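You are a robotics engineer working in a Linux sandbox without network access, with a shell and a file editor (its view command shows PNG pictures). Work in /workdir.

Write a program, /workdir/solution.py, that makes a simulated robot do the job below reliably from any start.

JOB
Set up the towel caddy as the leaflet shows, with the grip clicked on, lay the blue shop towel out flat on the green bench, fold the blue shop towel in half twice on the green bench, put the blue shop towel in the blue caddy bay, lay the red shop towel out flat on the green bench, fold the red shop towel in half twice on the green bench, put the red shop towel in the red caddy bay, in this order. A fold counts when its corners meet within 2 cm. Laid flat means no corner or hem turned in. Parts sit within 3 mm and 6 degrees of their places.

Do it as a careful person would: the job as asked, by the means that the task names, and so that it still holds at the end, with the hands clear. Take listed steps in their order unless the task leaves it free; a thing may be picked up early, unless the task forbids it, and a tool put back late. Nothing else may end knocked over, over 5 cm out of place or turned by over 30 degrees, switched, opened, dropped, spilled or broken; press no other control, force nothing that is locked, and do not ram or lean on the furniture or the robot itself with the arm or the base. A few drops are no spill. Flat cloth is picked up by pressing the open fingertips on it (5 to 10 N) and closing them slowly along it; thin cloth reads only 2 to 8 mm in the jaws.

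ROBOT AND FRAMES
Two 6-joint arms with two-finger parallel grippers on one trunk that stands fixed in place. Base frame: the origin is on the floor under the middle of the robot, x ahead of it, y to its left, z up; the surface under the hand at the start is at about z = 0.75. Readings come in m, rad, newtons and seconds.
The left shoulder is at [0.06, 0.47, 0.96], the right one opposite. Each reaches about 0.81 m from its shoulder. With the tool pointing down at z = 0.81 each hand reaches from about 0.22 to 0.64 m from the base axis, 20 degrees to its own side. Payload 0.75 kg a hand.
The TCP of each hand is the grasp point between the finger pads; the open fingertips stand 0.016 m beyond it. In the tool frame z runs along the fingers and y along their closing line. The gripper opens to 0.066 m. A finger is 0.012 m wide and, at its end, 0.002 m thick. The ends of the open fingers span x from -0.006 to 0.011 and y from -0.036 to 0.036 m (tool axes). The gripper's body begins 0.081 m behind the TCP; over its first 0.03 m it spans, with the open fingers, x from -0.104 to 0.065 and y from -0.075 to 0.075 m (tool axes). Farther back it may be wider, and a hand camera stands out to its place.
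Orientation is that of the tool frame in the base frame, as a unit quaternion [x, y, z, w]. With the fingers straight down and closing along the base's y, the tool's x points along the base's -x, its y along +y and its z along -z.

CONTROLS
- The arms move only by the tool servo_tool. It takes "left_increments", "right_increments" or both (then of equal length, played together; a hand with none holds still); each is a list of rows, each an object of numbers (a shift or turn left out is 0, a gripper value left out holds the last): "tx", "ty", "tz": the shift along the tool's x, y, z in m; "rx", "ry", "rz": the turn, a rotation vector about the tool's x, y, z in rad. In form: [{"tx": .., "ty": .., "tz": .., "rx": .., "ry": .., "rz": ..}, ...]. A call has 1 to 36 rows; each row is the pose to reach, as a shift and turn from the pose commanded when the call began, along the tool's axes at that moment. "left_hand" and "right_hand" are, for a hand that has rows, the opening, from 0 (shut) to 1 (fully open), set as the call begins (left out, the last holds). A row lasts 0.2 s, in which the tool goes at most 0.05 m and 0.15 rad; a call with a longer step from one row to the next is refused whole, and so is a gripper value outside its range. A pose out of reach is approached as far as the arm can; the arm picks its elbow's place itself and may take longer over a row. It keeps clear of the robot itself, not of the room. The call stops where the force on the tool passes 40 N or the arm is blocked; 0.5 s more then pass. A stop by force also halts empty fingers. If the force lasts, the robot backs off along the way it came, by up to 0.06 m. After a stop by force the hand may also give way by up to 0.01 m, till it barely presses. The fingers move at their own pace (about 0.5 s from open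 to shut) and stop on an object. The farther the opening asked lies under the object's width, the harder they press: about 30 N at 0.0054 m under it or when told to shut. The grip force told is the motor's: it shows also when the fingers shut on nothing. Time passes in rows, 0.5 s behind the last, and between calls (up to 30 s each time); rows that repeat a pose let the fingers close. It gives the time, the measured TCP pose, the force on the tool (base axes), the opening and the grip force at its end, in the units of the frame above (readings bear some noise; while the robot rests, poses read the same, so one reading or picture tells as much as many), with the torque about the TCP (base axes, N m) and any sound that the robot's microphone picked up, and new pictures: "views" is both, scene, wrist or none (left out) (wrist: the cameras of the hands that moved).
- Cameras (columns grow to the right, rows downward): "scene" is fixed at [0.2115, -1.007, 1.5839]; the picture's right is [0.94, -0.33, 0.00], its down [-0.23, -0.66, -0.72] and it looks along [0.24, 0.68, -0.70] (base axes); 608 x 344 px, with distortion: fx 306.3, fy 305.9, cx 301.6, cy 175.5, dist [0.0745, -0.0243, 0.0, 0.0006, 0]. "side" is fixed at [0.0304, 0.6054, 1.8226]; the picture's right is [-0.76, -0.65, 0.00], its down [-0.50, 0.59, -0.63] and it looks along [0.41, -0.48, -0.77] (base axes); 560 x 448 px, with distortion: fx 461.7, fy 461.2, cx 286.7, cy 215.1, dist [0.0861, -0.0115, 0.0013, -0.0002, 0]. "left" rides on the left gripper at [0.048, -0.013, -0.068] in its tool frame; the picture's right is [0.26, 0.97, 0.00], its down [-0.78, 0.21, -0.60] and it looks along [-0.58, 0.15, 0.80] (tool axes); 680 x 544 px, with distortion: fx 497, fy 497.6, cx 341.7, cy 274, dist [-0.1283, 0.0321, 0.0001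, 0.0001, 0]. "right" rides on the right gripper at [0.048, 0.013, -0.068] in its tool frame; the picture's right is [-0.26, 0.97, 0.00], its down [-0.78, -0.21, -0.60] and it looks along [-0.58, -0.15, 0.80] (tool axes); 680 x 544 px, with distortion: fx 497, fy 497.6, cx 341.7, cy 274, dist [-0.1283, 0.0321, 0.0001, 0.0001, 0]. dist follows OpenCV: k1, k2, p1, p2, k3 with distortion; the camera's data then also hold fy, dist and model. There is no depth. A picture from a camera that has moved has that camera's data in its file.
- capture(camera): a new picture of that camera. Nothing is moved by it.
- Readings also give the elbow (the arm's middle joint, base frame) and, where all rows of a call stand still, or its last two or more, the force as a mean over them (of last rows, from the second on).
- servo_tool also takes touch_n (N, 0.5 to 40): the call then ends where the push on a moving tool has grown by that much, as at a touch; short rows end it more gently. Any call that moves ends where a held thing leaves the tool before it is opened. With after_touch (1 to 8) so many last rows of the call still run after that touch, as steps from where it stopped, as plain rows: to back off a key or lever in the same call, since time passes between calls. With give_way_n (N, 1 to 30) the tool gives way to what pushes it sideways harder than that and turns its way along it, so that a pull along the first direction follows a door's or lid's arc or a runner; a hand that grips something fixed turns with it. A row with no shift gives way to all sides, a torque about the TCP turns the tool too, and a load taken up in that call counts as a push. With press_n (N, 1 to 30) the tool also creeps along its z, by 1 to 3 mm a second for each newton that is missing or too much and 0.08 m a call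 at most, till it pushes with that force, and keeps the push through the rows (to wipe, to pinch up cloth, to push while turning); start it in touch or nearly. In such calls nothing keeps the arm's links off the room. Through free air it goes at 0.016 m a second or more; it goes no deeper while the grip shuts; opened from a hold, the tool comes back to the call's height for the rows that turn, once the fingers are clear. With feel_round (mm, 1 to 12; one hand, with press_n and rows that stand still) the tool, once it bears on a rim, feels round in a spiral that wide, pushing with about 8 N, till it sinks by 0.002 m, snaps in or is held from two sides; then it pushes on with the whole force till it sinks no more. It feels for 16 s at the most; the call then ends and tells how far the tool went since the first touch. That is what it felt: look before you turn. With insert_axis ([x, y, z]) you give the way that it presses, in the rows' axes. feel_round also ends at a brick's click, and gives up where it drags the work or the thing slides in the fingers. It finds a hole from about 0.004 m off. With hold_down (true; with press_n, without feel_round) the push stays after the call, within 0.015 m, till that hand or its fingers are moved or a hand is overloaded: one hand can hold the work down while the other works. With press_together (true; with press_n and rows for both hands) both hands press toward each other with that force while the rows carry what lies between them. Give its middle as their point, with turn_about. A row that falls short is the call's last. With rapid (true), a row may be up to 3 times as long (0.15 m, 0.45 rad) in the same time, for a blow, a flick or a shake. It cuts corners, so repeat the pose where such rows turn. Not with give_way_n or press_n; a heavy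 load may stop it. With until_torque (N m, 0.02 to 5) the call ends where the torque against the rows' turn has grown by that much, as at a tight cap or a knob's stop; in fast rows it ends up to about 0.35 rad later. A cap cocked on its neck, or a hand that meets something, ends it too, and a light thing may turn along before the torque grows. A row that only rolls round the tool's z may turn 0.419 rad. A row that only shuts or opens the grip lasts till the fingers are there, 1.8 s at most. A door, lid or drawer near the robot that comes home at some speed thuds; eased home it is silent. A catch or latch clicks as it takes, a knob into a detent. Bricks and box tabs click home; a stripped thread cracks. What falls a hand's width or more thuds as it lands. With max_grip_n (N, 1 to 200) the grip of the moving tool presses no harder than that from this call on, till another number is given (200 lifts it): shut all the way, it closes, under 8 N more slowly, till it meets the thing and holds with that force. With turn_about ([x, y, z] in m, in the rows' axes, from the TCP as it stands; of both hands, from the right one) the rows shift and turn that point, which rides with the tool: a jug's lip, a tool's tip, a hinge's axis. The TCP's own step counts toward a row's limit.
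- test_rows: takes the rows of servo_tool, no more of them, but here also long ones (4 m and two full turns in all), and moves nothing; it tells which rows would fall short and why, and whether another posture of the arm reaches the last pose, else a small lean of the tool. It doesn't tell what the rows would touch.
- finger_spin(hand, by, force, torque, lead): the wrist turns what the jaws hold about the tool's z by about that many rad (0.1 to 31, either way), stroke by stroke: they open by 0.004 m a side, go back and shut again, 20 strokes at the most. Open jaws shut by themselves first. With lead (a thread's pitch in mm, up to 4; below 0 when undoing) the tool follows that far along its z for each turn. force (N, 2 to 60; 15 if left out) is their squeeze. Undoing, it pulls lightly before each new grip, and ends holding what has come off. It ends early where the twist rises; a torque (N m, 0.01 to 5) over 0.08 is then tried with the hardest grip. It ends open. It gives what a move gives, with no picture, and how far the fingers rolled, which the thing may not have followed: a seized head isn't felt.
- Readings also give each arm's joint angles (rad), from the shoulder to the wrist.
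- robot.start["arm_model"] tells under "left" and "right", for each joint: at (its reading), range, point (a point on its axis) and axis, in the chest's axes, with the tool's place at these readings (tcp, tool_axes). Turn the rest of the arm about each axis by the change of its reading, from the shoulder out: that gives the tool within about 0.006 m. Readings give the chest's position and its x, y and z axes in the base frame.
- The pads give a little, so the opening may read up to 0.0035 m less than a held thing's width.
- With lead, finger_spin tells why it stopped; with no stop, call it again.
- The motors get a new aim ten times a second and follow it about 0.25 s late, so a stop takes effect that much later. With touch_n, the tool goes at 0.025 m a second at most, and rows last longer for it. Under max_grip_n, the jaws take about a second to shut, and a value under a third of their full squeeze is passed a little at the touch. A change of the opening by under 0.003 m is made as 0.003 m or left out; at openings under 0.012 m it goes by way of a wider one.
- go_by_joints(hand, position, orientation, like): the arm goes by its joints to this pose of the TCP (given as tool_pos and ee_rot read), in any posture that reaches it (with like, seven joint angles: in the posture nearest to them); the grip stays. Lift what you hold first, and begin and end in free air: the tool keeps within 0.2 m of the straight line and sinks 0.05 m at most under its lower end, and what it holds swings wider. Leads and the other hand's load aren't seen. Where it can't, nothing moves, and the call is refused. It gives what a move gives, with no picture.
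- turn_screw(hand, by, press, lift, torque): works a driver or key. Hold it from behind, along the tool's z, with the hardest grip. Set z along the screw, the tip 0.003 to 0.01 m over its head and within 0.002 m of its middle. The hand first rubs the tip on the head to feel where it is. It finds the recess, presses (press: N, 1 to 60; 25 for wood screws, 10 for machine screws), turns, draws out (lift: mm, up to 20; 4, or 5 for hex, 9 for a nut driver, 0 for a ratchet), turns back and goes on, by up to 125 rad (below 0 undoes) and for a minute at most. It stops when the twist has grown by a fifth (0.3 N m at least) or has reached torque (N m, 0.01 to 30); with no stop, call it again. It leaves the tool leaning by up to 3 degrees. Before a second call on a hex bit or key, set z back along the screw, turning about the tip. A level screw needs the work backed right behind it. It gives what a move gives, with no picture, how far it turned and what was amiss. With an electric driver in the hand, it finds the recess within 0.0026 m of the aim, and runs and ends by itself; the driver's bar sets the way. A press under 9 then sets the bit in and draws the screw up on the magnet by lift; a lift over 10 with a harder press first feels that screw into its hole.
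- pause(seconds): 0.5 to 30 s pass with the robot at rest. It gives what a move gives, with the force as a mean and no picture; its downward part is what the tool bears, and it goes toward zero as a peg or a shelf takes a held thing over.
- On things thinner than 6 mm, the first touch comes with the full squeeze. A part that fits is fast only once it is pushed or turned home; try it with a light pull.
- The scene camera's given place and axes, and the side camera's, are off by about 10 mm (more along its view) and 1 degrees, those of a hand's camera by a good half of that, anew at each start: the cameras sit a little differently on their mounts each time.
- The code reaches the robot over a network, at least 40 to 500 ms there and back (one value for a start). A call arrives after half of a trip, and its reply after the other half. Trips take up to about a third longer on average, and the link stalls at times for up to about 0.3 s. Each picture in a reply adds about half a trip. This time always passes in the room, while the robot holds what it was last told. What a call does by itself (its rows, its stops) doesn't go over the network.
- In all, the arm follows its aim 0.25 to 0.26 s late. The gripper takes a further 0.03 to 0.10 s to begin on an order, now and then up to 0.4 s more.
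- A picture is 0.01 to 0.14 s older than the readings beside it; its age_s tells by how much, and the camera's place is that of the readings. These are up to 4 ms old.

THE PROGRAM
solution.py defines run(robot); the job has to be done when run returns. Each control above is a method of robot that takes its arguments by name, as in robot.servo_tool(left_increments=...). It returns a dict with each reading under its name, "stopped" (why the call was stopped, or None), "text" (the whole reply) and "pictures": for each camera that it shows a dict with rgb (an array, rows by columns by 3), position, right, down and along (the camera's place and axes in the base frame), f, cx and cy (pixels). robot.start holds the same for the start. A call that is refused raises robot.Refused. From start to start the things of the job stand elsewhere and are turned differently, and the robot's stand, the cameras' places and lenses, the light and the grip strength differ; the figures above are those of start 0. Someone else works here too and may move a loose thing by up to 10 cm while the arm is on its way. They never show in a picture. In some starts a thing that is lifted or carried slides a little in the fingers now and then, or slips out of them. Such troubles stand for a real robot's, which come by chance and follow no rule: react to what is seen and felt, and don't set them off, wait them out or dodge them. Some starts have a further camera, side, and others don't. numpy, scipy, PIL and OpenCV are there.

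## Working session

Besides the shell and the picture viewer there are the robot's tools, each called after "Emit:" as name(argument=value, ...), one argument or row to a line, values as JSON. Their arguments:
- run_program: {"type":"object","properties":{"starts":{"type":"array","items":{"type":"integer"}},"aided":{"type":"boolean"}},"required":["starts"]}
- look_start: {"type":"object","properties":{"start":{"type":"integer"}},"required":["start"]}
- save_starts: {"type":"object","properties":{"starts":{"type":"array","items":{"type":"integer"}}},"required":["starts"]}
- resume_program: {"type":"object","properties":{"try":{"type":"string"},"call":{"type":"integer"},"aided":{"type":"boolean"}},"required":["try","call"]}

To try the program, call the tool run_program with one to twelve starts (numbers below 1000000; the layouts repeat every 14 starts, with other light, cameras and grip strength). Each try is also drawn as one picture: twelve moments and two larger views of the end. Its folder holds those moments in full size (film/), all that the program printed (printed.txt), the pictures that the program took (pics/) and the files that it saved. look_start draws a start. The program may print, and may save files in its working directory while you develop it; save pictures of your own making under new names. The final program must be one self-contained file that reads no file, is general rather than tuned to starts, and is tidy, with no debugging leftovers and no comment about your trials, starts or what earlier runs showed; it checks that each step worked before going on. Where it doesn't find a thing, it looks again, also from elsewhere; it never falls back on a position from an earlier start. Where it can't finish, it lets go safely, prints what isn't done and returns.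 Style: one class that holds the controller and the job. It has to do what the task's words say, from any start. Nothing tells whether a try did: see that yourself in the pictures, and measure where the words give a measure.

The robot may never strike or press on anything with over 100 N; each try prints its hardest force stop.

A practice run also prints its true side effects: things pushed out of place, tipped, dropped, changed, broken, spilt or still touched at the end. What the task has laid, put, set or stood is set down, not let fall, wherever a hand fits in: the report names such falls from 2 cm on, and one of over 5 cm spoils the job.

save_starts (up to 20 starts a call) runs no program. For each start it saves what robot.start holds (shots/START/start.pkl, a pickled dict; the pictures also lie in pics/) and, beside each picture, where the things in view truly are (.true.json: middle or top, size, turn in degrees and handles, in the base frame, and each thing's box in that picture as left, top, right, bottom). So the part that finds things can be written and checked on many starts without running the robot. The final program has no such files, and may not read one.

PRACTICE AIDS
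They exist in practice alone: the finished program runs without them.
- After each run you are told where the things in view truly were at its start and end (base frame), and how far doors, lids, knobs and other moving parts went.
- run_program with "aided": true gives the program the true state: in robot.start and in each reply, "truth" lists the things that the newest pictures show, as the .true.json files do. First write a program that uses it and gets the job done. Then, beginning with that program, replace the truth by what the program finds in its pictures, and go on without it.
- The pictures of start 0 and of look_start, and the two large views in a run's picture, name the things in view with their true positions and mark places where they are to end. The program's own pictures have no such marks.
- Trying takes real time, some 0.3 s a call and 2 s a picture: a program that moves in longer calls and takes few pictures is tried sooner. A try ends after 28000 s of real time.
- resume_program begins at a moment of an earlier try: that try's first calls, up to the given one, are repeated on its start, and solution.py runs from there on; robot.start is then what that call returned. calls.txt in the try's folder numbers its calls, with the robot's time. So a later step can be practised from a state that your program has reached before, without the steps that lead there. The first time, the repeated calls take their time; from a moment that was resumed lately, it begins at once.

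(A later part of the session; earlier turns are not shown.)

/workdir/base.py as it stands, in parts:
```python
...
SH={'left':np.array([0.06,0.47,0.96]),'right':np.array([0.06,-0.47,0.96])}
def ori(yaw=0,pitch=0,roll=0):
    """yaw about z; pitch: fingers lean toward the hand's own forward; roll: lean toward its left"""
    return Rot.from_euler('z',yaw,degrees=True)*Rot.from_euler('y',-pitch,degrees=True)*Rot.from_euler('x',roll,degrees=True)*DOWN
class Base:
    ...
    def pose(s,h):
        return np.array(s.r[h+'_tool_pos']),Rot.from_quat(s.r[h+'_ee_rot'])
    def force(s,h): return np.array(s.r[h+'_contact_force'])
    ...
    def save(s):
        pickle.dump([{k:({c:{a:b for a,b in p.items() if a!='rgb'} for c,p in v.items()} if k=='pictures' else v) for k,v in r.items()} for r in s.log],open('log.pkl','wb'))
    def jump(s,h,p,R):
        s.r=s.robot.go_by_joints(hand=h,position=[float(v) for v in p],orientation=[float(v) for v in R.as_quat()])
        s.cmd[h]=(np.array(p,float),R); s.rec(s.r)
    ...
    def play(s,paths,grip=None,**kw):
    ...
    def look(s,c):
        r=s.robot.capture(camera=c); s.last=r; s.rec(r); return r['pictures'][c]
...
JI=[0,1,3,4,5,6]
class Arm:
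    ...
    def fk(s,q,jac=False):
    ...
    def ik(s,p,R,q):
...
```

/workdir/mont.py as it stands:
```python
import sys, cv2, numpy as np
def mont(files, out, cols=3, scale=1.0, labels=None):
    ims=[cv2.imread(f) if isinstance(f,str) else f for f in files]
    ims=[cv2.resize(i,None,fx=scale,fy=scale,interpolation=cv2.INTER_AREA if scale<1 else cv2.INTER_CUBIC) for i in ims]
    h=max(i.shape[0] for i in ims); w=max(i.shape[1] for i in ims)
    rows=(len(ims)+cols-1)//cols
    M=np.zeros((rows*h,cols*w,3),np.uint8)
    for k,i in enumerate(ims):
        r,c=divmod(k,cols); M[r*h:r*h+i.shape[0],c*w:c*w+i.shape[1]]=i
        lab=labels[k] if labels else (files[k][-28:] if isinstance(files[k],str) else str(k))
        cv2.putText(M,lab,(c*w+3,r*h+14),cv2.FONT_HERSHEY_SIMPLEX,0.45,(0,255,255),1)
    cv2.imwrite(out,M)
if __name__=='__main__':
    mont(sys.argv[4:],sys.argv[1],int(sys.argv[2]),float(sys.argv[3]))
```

```bash
cd /workdir; python3 - <<'E'
import pickle,numpy as np
from base import *
np.set_printoptions(linewidth=200,suppress=True,precision=2)
for st in range(3):
  D=pickle.load(open(f'runs/004_start{st}/D.pkl','rb'))
  S=pickle.load(open(f'shots/{st}/start.pkl','rb'))
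  for h in SH:
    A=Arm(S['arm_model'][h])
    d=[x for x in D if x[0]==h]
    X=[];Y=[];XT=[];YT=[]
    for x in d:
        q=x[4]; J=A.fk(q,True)[2]; M=np.linalg.inv(J.T); e=x[4]-x[2]
        up=np.sin(q[1]+0.197); fo=np.sin(q[1]+q[2])
        Z=np.c_[M*e,M[:,1]*up,M[:,1]*fo,M[:,2]*fo]
        X.append(Z[:3]);Y.append(x[5]);XT.append(Z[3:]);YT.append(x[6])
    X=np.vstack(X);Y=np.hstack(Y)
    c=np.linalg.lstsq(X,Y,rcond=None)[0]
    XT=np.vstack(XT);YT=np.hstack(YT)
    ct=np.linalg.lstsq(XT,YT,rcond=None)[0]
    print(st,h[0],c,np.std(X@c-Y).round(2),np.std(Y).round(2),'T',ct,np.std(XT@ct-YT).round(2),np.std(YT).round(2))
E
```

```text
0 l [ 80.49 142.01 141.96  45.47 108.44  -8.61  -3.15  -1.28  -0.72] 1.99 6.99 T [-30.6   31.51  -7.53  11.34  19.27   6.78   0.16   0.31   0.8 ] 0.07 0.24
0 r [ 73.87 157.52 158.26 113.95  49.95  -6.28  -2.7   -1.39  -0.78] 2.47 7.57 T [-31.94  27.44  19.2   10.44 -14.73   7.05  -0.53  -0.24  -0.03] 0.07 0.19
1 l [ 60.35 110.86 223.52 291.42  -6.31 -21.38  -0.99  -1.05  -0.88] 1.7 7.78 T [-18.11  25.28   0.32  12.07  14.01   5.06  -0.08  -0.14   0.28] 0.07 0.22
1 r [ 60.02 153.93 133.29  22.06  68.99 -21.98  -1.83  -1.84  -0.78] 2.72 7.88 T [-20.13  22.04  10.94  17.39  -4.22   2.83  -0.16  -0.2    0.07] 0.07 0.18
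2 l [ 73.1  113.49 226.46 210.71   1.11 -27.69  -2.44  -0.89  -1.06] 1.72 7.73 T [-20.63  17.53  20.91  12.58  -2.74   3.89  -0.02   0.06   0.17] 0.06 0.18
2 r [ 83.44 134.17 225.99 173.59   1.17 -36.5   -2.36  -1.2   -1.13] 2.14 7.52 T [-20.69  23.5   28.68  12.85 -14.75   3.89  -0.23   0.04   0.15] 0.06 0.19
```

```bash
cd /workdir; cat > solution.py <<'E'
import sys; sys.path.insert(0,'/workdir')
from base import *
def run(robot):
    s=Base(robot)
    A={h:Arm(robot.start['arm_model'][h]) for h in SH}
    D=[]
    Q=lambda h: np.array(s.r[h+'_joint angles'])[JI]
    rng=np.random.default_rng(1)
    s.jump('left',[0.35,0.25,0.92],ori()); s.jump('right',[0.35,-0.35,0.92],ori())
    cur={h:A[h].ik(*s.cmd[h],Q(h)) for h in SH}
    def cmd(qs,n=1,hold=0):
        paths={}; dq={}
        for h in qs:
            qa=cur[h]
            paths[h]=[A[h].fk(qa+(qs[h]-qa)*min(1,k/n)) for k in range(1,n+1+hold)]
            dq[h]=qs[h]-cur[h]; cur[h]=qs[h].copy()
        s.play(paths)
        for h in qs:
            p,R=s.pose(h)
            D.append((h,s.r['time_s'],qs[h].copy(),Q(h),A[h].ik(p,R,Q(h)),s.force(h),np.array(s.r[h+'_torque']),dq[h]))
    for k in range(40):
        G={}
        for h in SH:
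            while 1:
                if h=='left':
                    p=rng.uniform([0.22,-0.02,0.86],[0.6,0.35,1.1]); R=ori(rng.uniform(-100,20),rng.uniform(-35,25),rng.uniform(-15,15))
                else:
                    p=rng.uniform([0.22,-0.45,0.87],[0.55,-0.28,0.98]); R=ori(rng.choice([0,0,0,90,90,-60])+rng.uniform(-15,15),rng.uniform(-30,5),rng.uniform(-10,10))
                q=A[h].ik(p,R,cur[h]); pp,RR=A[h].fk(q)
                if np.linalg.norm(pp-p)<1e-4 and (q>A[h].lim[:,0]+0.15).all() and (q<A[h].lim[:,1]-0.15).all() and q[2]>0.5 and q[4]>0.3: break
            G[h]=q
        dq={h:rng.choice([-1,1],6)*[0.03,0.06,0.05,0.03,0.03,0.03] for h in SH}
        n=max(int(max(np.abs(G[h]-dq[h]-cur[h]).sum()/0.13,np.linalg.norm(A[h].fk(G[h]-dq[h])[0]-s.cmd[h][0])/0.035))+1 for h in SH)
        cmd({h:G[h]-dq[h] for h in SH},n)
        cmd(G,3,1)
        s.look('right')
    pickle.dump(D,open('D.pkl','wb')); s.save()
    print(time.time()-s.t0)
E
```

```text
(no output)
```

Emit:
run_program(
  starts=[0,3,7],
)

```text
start 0: the program ran to its end; ended at 314 s after 122 calls; force stops 0; side effects: none; picture: runs/005_start0/film.png
truly, at the start (base frame, m): towel caddy middle [0.417, -0.388, 0.772], turned -86.0 degrees; caddy divider middle [0.607, -0.374, 0.792], turned -86.0 degrees; blue name clip middle [0.28, -0.398, 0.776], turned -86.0 degrees; red name clip middle [0.375, -0.391, 0.776], turned -86.0 degrees; divider grip middle [0.467, -0.384, 0.769], turned -86.0 degrees; blue shop towel middle [0.297, 0.231, 0.768], its own corners [[0.32, 0.31, 0.751], [0.263, 0.245, 0.751], [0.245, 0.111, 0.751], [0.38, 0.222, 0.751]], 24% lying open; green bench top [0.52, -0.05, 0.75], turned -90.0 degrees; blue caddy bay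 top [0.318, -0.395, 0.756], turned -86.0 degrees; red shop towel middle [0.499, 0.257, 0.767], its own corners [[0.396, 0.22, 0.752], [0.456, 0.223, 0.751], [0.594, 0.3, 0.751], [0.478, 0.359, 0.751]], 28% lying open; red caddy bay top [0.511, -0.381, 0.756], turned -86.0 degrees
truly, at the end (base frame, m): towel caddy middle [0.417, -0.388, 0.772], turned -86.0 degrees; caddy divider middle [0.607, -0.374, 0.792], turned -86.0 degrees; blue name clip middle [0.28, -0.398, 0.776], turned -86.0 degrees; red name clip middle [0.375, -0.391, 0.776], turned -86.0 degrees; divider grip middle [0.467, -0.384, 0.769], turned -86.0 degrees; blue shop towel middle [0.297, 0.231, 0.768], its own corners [[0.32, 0.31, 0.751], [0.263, 0.245, 0.751], [0.245, 0.111, 0.751], [0.38, 0.222, 0.751]], 24% lying open; green bench top [0.52, -0.05, 0.75], turned -90.0 degrees; blue caddy bay top [0.318, -0.395, 0.756], turned -86.0 degrees; red shop towel middle [0.499, 0.257, 0.767], its own corners [[0.396, 0.22, 0.752], [0.456, 0.223, 0.751], [0.594, 0.3, 0.751], [0.478, 0.359, 0.751]], 28% lying open; red caddy bay top [0.511, -0.381, 0.756], turned -86.0 degrees; towel caddy leaflet middle [0.759, -0.38, 0.883], turned -90.0 degrees
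357.4796588420868

start 3: the program ran to its end; ended at 290 s after 122 calls; force stops 0; side effects: none; picture: runs/005_start3/film.png
truly, at the start (base frame, m): towel caddy middle [0.408, -0.375, 0.772], turned -91.0 degrees; caddy divider middle [0.598, -0.376, 0.792], turned -91.0 degrees; blue name clip middle [0.27, -0.373, 0.776], turned -91.0 degrees; red name clip middle [0.366, -0.374, 0.776], turned -91.0 degrees; divider grip middle [0.458, -0.375, 0.769], turned -91.0 degrees; blue shop towel middle [0.297, 0.231, 0.768], its own corners [[0.32, 0.31, 0.751], [0.263, 0.245, 0.751], [0.245, 0.111, 0.751], [0.38, 0.222, 0.751]], 24% lying open; green bench top [0.52, -0.05, 0.75], turned -90.0 degrees; blue caddy bay top [0.308, -0.374, 0.756], turned -91.0 degrees; red shop towel middle [0.499, 0.257, 0.767], its own corners [[0.396, 0.22, 0.752], [0.456, 0.223, 0.751], [0.594, 0.3, 0.751], [0.478, 0.359, 0.751]], 28% lying open; red caddy bay top [0.502, -0.376, 0.756], turned -91.0 degrees; towel caddy leaflet middle [0.735, -0.35, 0.883], turned -91.0 degrees
truly, at the end (base frame, m): towel caddy middle [0.408, -0.375, 0.772], turned -91.0 degrees; caddy divider middle [0.598, -0.376, 0.792], turned -91.0 degrees; blue name clip middle [0.27, -0.373, 0.776], turned -91.0 degrees; red name clip middle [0.366, -0.374, 0.776], turned -91.0 degrees; divider grip middle [0.458, -0.375, 0.769], turned -91.0 degrees; blue shop towel middle [0.297, 0.231, 0.768], its own corners [[0.32, 0.31, 0.751], [0.263, 0.245, 0.751], [0.245, 0.111, 0.751], [0.38, 0.222, 0.751]], 24% lying open; green bench top [0.52, -0.05, 0.75], turned -90.0 degrees; blue caddy bay top [0.308, -0.374, 0.756], turned -91.0 degrees; red shop towel middle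 [0.499, 0.257, 0.767], its own corners [[0.396, 0.22, 0.752], [0.456, 0.223, 0.751], [0.594, 0.3, 0.751], [0.478, 0.359, 0.751]], 28% lying open; red caddy bay top [0.502, -0.376, 0.756], turned -91.0 degrees; towel caddy leaflet middle [0.735, -0.35, 0.883], turned -91.0 degrees
340.17988204956055

start 7: the program ran to its end; ended at 306 s after 122 calls; force stops 0; side effects: none; picture: runs/005_start7/film.png
truly, at the start (base frame, m): towel caddy middle [0.423, -0.407, 0.772], turned -100.0 degrees; caddy divider middle [0.61, -0.44, 0.792], turned -100.0 degrees; blue name clip middle [0.287, -0.384, 0.776], turned -100.0 degrees; red name clip middle [0.381, -0.4, 0.776], turned -100.0 degrees; divider grip middle [0.472, -0.416, 0.769], turned -100.0 degrees; blue shop towel middle [0.296, 0.231, 0.768], its own corners [[0.32, 0.31, 0.751], [0.263, 0.245, 0.751], [0.245, 0.111, 0.751], [0.38, 0.222, 0.751]], 24% lying open; green bench top [0.52, -0.05, 0.75], turned -90.0 degrees; blue caddy bay top [0.324, -0.391, 0.756], turned -100.0 degrees; red shop towel middle [0.499, 0.257, 0.767], its own corners [[0.396, 0.221, 0.752], [0.456, 0.223, 0.751], [0.594, 0.3, 0.751], [0.478, 0.359, 0.751]], 28% lying open; red caddy bay top [0.515, -0.423, 0.756], turned -100.0 degrees; towel caddy leaflet middle [0.759, -0.38, 0.883], turned -90.0 degrees; mug middle [0.39, -0.77, 0.972], turned -120.0 degrees
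truly, at the end (base frame, m): towel caddy middle [0.423, -0.407, 0.772], turned -100.0 degrees; caddy divider middle [0.61, -0.44, 0.792], turned -100.0 degrees; blue name clip middle [0.287, -0.384, 0.776], turned -100.0 degrees; red name clip middle [0.381, -0.4, 0.776], turned -100.0 degrees; divider grip middle [0.472, -0.416, 0.769], turned -100.0 degrees; blue shop towel middle [0.296, 0.231, 0.768], its own corners [[0.32, 0.31, 0.751], [0.263, 0.245, 0.751], [0.245, 0.111, 0.751], [0.38, 0.222, 0.751]], 24% lying open; green bench top [0.52, -0.05, 0.75], turned -90.0 degrees; blue caddy bay top [0.324, -0.391, 0.756], turned -100.0 degrees; red shop towel middle [0.499, 0.257, 0.767], its own corners [[0.396, 0.221, 0.752], [0.456, 0.223, 0.751], [0.594, 0.3, 0.751], [0.478, 0.359, 0.751]], 28% lying open; red caddy bay top [0.515, -0.423, 0.756], turned -100.0 degrees; towel caddy leaflet middle [0.759, -0.38, 0.883], turned -90.0 degrees
352.08044242858887
```

```bash
cd /workdir; python3 - <<'E'
import pickle,numpy as np
from base import *
np.set_printoptions(linewidth=200,suppress=True,precision=1)
ALL=[]
for st in (0,3,7):
  D=pickle.load(open(f'runs/005_start{st}/D.pkl','rb'))
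  for h in SH:
    d=[x for x in D if x[0]==h][1::2]
    q=np.array([x[4] for x in d]); err=np.array([x[4]-x[2] for x in d])*1000; sg=np.sign([x[7] for x in d])
    ALL.append((q,err,sg))
def feats(q):
    up=np.sin(q[:,1]+0.197); fo=np.sin(q[:,1]+q[:,2]); to=np.sin(q[:,1]+q[:,2]+q[:,4])
    return up,fo,to
for name,(q,err,sg) in list(enumerate(ALL))+[('all',[np.vstack(a) for a in zip(*ALL)])]:
    up,fo,to=feats(q); one=np.ones(len(q)); out=[]
    for j in range(6):
        s=sg[:,j]
        X={1:np.c_[up,fo,s,s*up,s*fo],2:np.c_[fo,s,s*fo]}.get(j,np.c_[one,s])
        c=np.linalg.lstsq(X,err[:,j],rcond=None)[0]
        out.append(f'{c} r={np.std(X@c-err[:,j]):.1f}')
    print(name,' | '.join(out))
q,err,sg=[np.vstack(a) for a in zip(*ALL)]
up,fo,to=feats(q); one=np.ones(len(q))
for j in (1,2,4):
  for s in (-1,1):
    m=sg[:,j]==s; X=np.c_[one,up,fo,to,sg[:,[k for k in (1,2,4) if k!=j]]][m]; c=np.linalg.lstsq(X,err[m,j],rcond=None)[0]; print(j,s,c,np.std(X@c-err[m,j]).round(1))
E
```

```text
0 [-0.1 -3.1] r=1.8 | [ 15.5  15.2 -22.8  -5.9   9. ] r=3.2 | [  6.7 -12.1   4.8] r=5.4 | [ 0.1 -2.3] r=2.7 | [-0.8 -3.4] r=4.5 | [-0.8 -3.2] r=3.3
1 [ 0.2 -3. ] r=1.9 | [ 18.1  12.2 -26.  -11.6  15.4] r=2.3 | [ 7.6 -8.8  1.7] r=3.7 | [-0.6 -2.1] r=2.7 | [-1.3 -3.5] r=3.1 | [-0.  -2.8] r=2.7
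2 [-0.  -2.5] r=2.2 | [ 16.9  14.6  -4.2  -9.8 -11.7] r=3.7 | [ 7.9 -6.1 -3.3] r=5.3 | [-0.  -2.9] r=3.0 | [-1.2 -5. ] r=4.4 | [-0.5 -2.7] r=4.1
3 [-0.  -2.9] r=1.6 | [ 17.3  12.7  -6.  -11.4 -10.4] r=2.3 | [  7.3 -17.9  12.9] r=4.0 | [-0.5 -2.1] r=2.3 | [-0.4 -3.4] r=3.5 | [ 0.2 -2.9] r=2.8
4 [-0.2 -2.4] r=1.9 | [18.7 13.7 -9.7 -7.1 -6.2] r=2.7 | [ 6.2 -9.3  2.2] r=3.8 | [-0.2 -2.4] r=2.8 | [-0.8 -4.3] r=3.3 | [-0.6 -3.1] r=2.7
5 [ 0.6 -2.6] r=2.0 | [ 21.2  10.7 -16.3 -11.2   5.3] r=2.3 | [  6.8 -12.1   3.9] r=3.8 | [ 0.1 -2.1] r=2.5 | [-0.3 -3.1] r=3.4 | [ 0.9 -2.7] r=3.7
all [ 0.1 -2.8] r=1.9 | [ 17.6  13.4 -12.6  -8.5  -2. ] r=3.4 | [ 7.1 -8.8  1.2] r=4.5 | [-0.2 -2.3] r=2.7 | [-0.8 -3.8] r=3.8 | [-0.1 -2.9] r=3.3
1 -1 [ 9.5 26.4 19.2  5.1  0.6 -0.3] 2.9
1 1 [-13.8   8.9  13.5   4.9   0.3  -0.2] 3.4
2 -1 [13.8  2.2 -0.7 -0.4  0.9 -0. ] 4.2
2 1 [-4.7  0.6  3.6  0.   0.2 -0. ] 4.7
4 -1 [ 5.6 -1.8 -1.7  1.8 -0.8  0.1] 3.3
4 1 [-0.4  0.4 -4.3  3.7 -0.4 -0. ] 4.1
```

```bash
cd /workdir; python3 - <<'E'
import cv2,glob
from mont import mont
fs=sorted(glob.glob('runs/005_start0/pics/*_right.png'))[1:]
ims=[cv2.rotate(cv2.imread(f),cv2.ROTATE_180) for f in fs]
mont(ims,'v/a.png',8,0.37,[f[-13:-10] for f in fs])
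E
```

```text
(no output)
```

View /workdir/v/a.png

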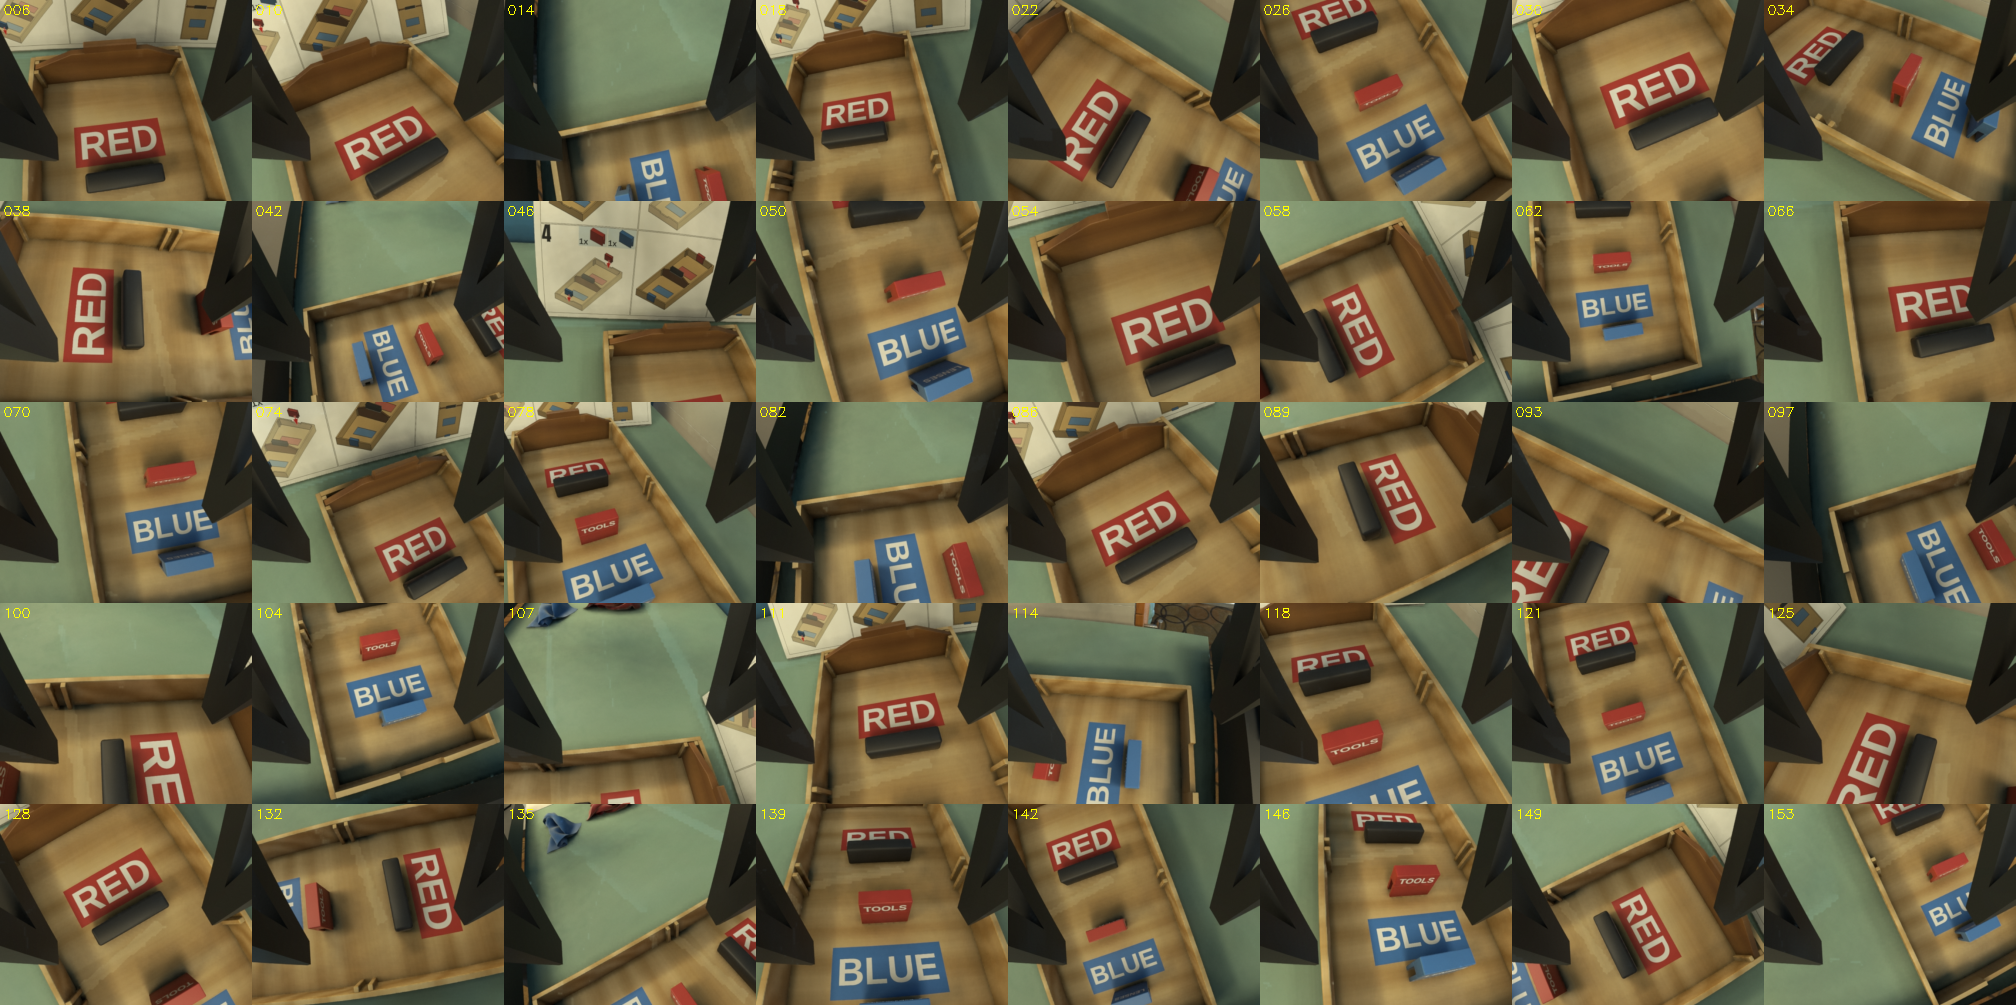

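```bash
cd /workdir; cat > vis.py <<'E'
import numpy as np, cv2, json, glob
from scipy.spatial.transform import Rotation as Rot
class Cam:
    def __init__(s,p):
        s.rgb=p.get('rgb'); s.pos=np.array(p['position'],float)
        s.R=Rot.from_matrix(np.array([p['right'],p['down'],p['along']],float).T).as_matrix()
        s.K=np.array([[p['f'],0,p['cx']],[0,p.get('fy',p['f']),p['cy']],[0,0,1.]]); s.dist=np.array(p.get('dist',[0]*5),float)
    def copy(s):
        c=object.__new__(Cam); c.__dict__=dict(s.__dict__); return c
    def moved(s,x):
        c=s.copy(); c.pos=s.pos+x[:3]; c.R=cv2.Rodrigues(np.array(x[3:6],float))[0]@s.R; return c
    def proj(s,P):
        Q=(np.asarray(P,float).reshape(-1,3)-s.pos)@s.R; z=np.maximum(Q[:,2],1e-3)
        x,y=Q[:,0]/z,Q[:,1]/z; r2=np.minimum(x*x+y*y,2.0); k1,k2,p1,p2,k3=s.dist
        d=1+k1*r2+k2*r2*r2
        return np.c_[s.K[0,0]*(x*d+2*p1*x*y+p2*(r2+2*x*x))+s.K[0,2],s.K[1,1]*(y*d+p1*(r2+2*y*y)+2*p2*x*y)+s.K[1,2]]
    def rays(s,uv):
        n=cv2.undistortPointsIter(np.asarray(uv,float).reshape(-1,1,2),s.K,s.dist,None,None,(3,30,1e-7)).reshape(-1,2)
        return np.c_[n,np.ones(len(n))]@s.R.T
    def onz(s,uv,z):
        d=s.rays(uv); return s.pos+d*((z-s.pos[2])/d[:,2])[:,None]
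def load(f):
    p=json.load(open(f[:-4]+'.json')); p['rgb']=cv2.imread(f)[:,:,::-1].copy(); return Cam(p)
def to_frame(c,xy,yaw):
    c=c.copy(); R=Rot.from_euler('z',yaw,degrees=True).as_matrix(); c.pos=R.T@(c.pos-[xy[0],xy[1],0.75]); c.R=R.T@c.R; return c
def draw(c,segs,im=None,sc=1,col=(0,255,0)):
    if im is None: im=cv2.resize(np.ascontiguousarray(c.rgb[:,:,::-1]),None,fx=sc,fy=sc,interpolation=cv2.INTER_CUBIC)
    for a,b in segs:
        P=np.linspace(a,b,12); 
        if ((P-c.pos)@c.R[:,2]).min()<0.02: continue
        uv=(c.proj(P)+0.5)*sc-0.5
        cv2.polylines(im,[(uv*16).round().astype(np.int32)],False,col,1,cv2.LINE_AA,4)
    return im
def rect(u0,u1,v0,v1,z):
    P=[(u0,v0,z),(u1,v0,z),(u1,v1,z),(u0,v1,z)]; return [(np.array(P[i]),np.array(P[(i+1)%4])) for i in range(4)]
def box(u0,u1,v0,v1,z0,z1):
    return rect(u0,u1,v0,v1,z0)+rect(u0,u1,v0,v1,z1)+[(np.array([u,v,z0]),np.array([u,v,z1])) for u in (u0,u1) for v in (v0,v1)]
def ortho(c,z,u0,u1,v0,v1,res):
    us=np.arange(u1,u0,-res); vs=np.arange(v1,v0,-res); U,V=np.meshgrid(us,vs,indexing='ij')
    uv=c.proj(np.c_[U.ravel(),V.ravel(),np.full(U.size,z)]).reshape(*U.shape,2).astype(np.float32)
    return cv2.remap(c.rgb,uv[...,0],uv[...,1],cv2.INTER_CUBIC)
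E
python3 - <<'E'
from vis import *
from mont import mont
ims=[]
for n in ('018','062','121','038','042','104'):
    c=to_frame(load(f'runs/005_start0/pics/{n}_right.png'),(0.417,-0.388),4)
    S=rect(-.206,.206,-.101,.101,.045)+rect(-.2,.2,-.095,.095,.006)+rect(0.0942-.0225,0.0942+.0225,-.05,.05,.006)+rect(-0.0992-.0225,-0.0992+.0225,-.05,.05,.006)
    ims.append(cv2.rotate(draw(c,S),cv2.ROTATE_180))
mont(ims,'v/a.png',3,1,list('abcdef'))
E
```

```text
(no output)
```

View /workdir/v/a.png

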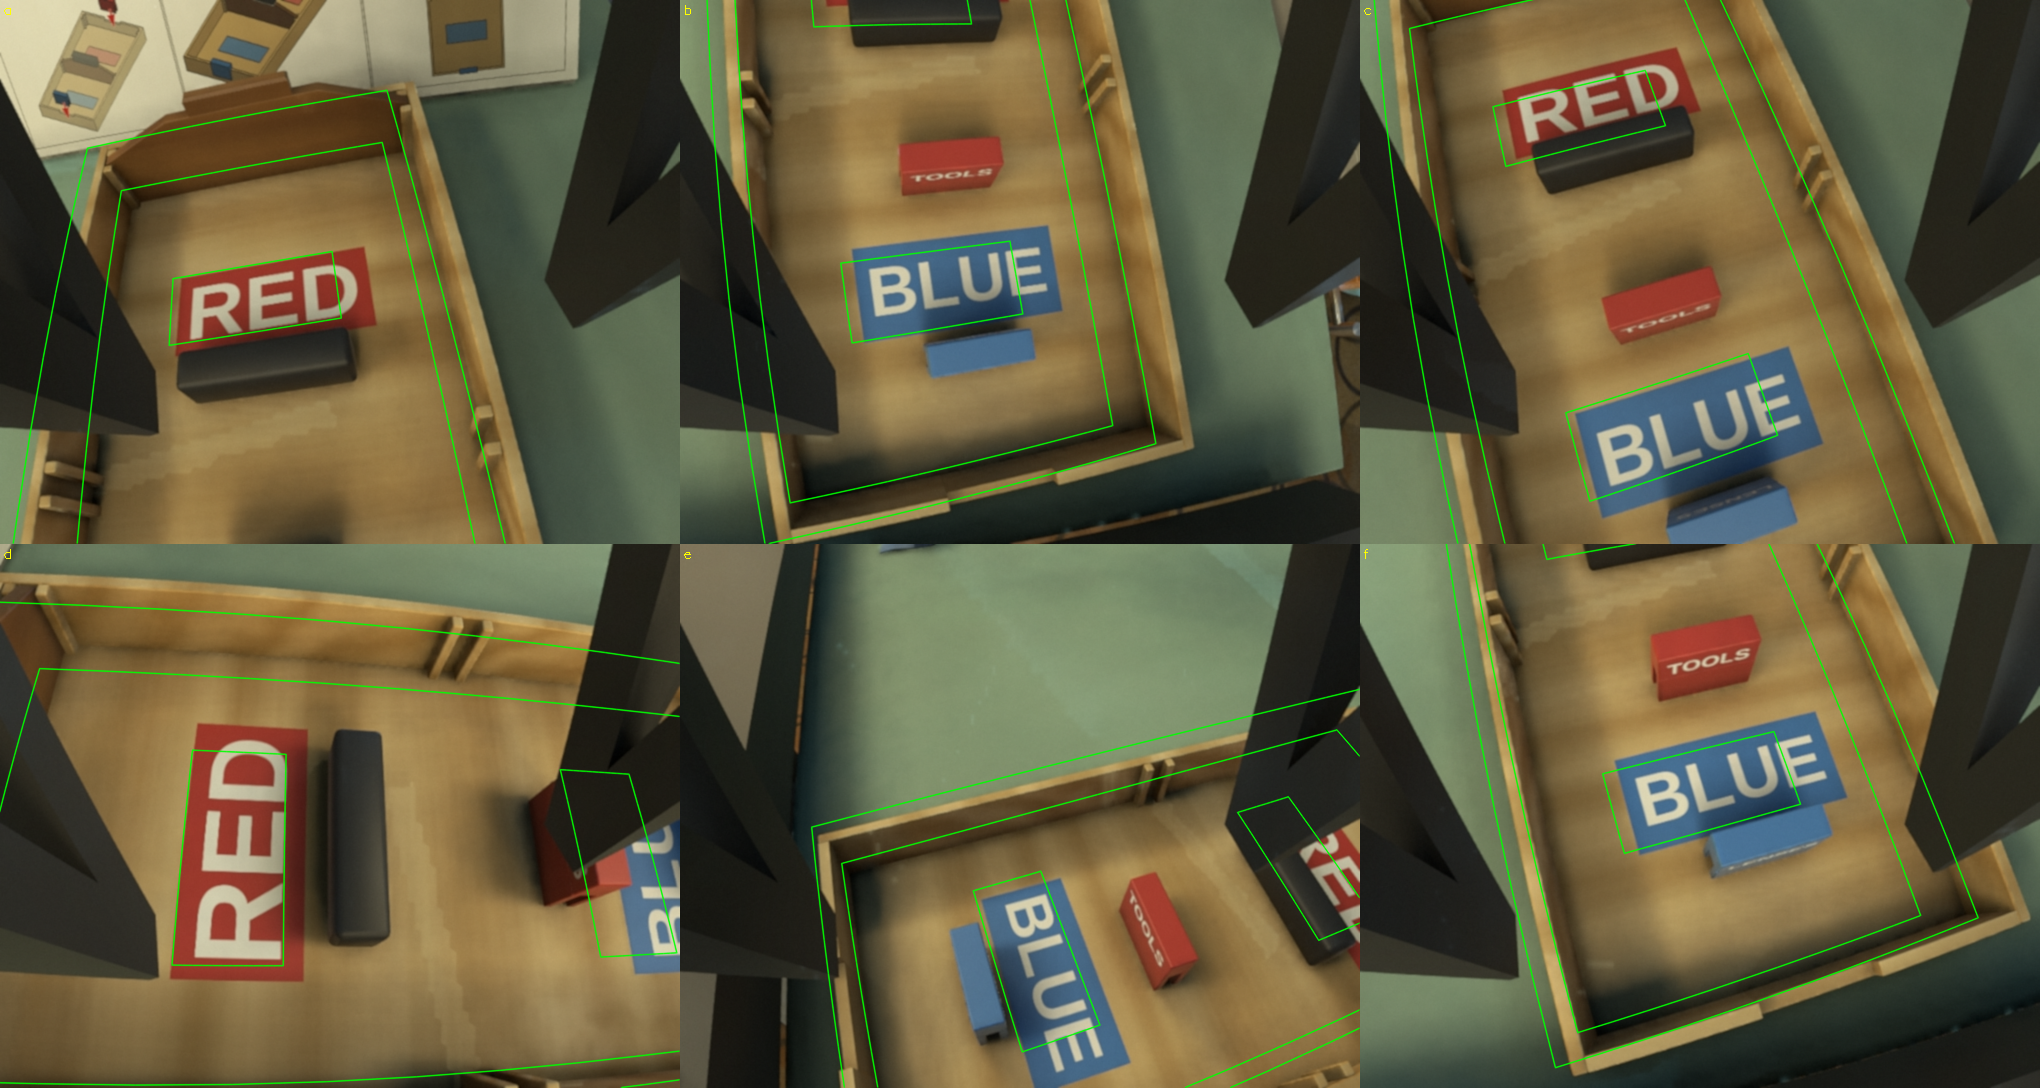

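```bash
cd /workdir; python3 - <<'E'
from vis import *
from mont import mont
ims=[];L=[]
for s in range(14):
    for h in ('right','left'):
        ims.append(cv2.rotate(cv2.imread(f'shots/{s}/pics/000_{h}.png'),cv2.ROTATE_180)); L.append(f'{s}{h}')
mont(ims,'v/a.png',7,0.4,L)
# chroma scatter
P=[]
for s in range(14):
    H=np.zeros((300,300))
    for h in ('right','left'):
        im=cv2.GaussianBlur(cv2.imread(f'shots/{s}/pics/000_{h}.png').astype(np.float32),(0,0),1.5)+2
        m=im.max(2)>55
        a=np.log(im[...,2]/im[...,1])[m]; b=np.log(im[...,0]/im[...,1])[m]
        H+=np.histogram2d(-b,a,300,[[-1.5,1.5],[-1.5,1.5]])[0]
    I=cv2.applyColorMap(np.clip(np.log1p(H)*35,0,255).astype(np.uint8),cv2.COLORMAP_INFERNO)
    for k in range(0,300,50): I[k,:]=80; I[:,k]=80
    P.append(I)
mont(P,'v/b.png',5,1)
E
```

```text
(no output)
```

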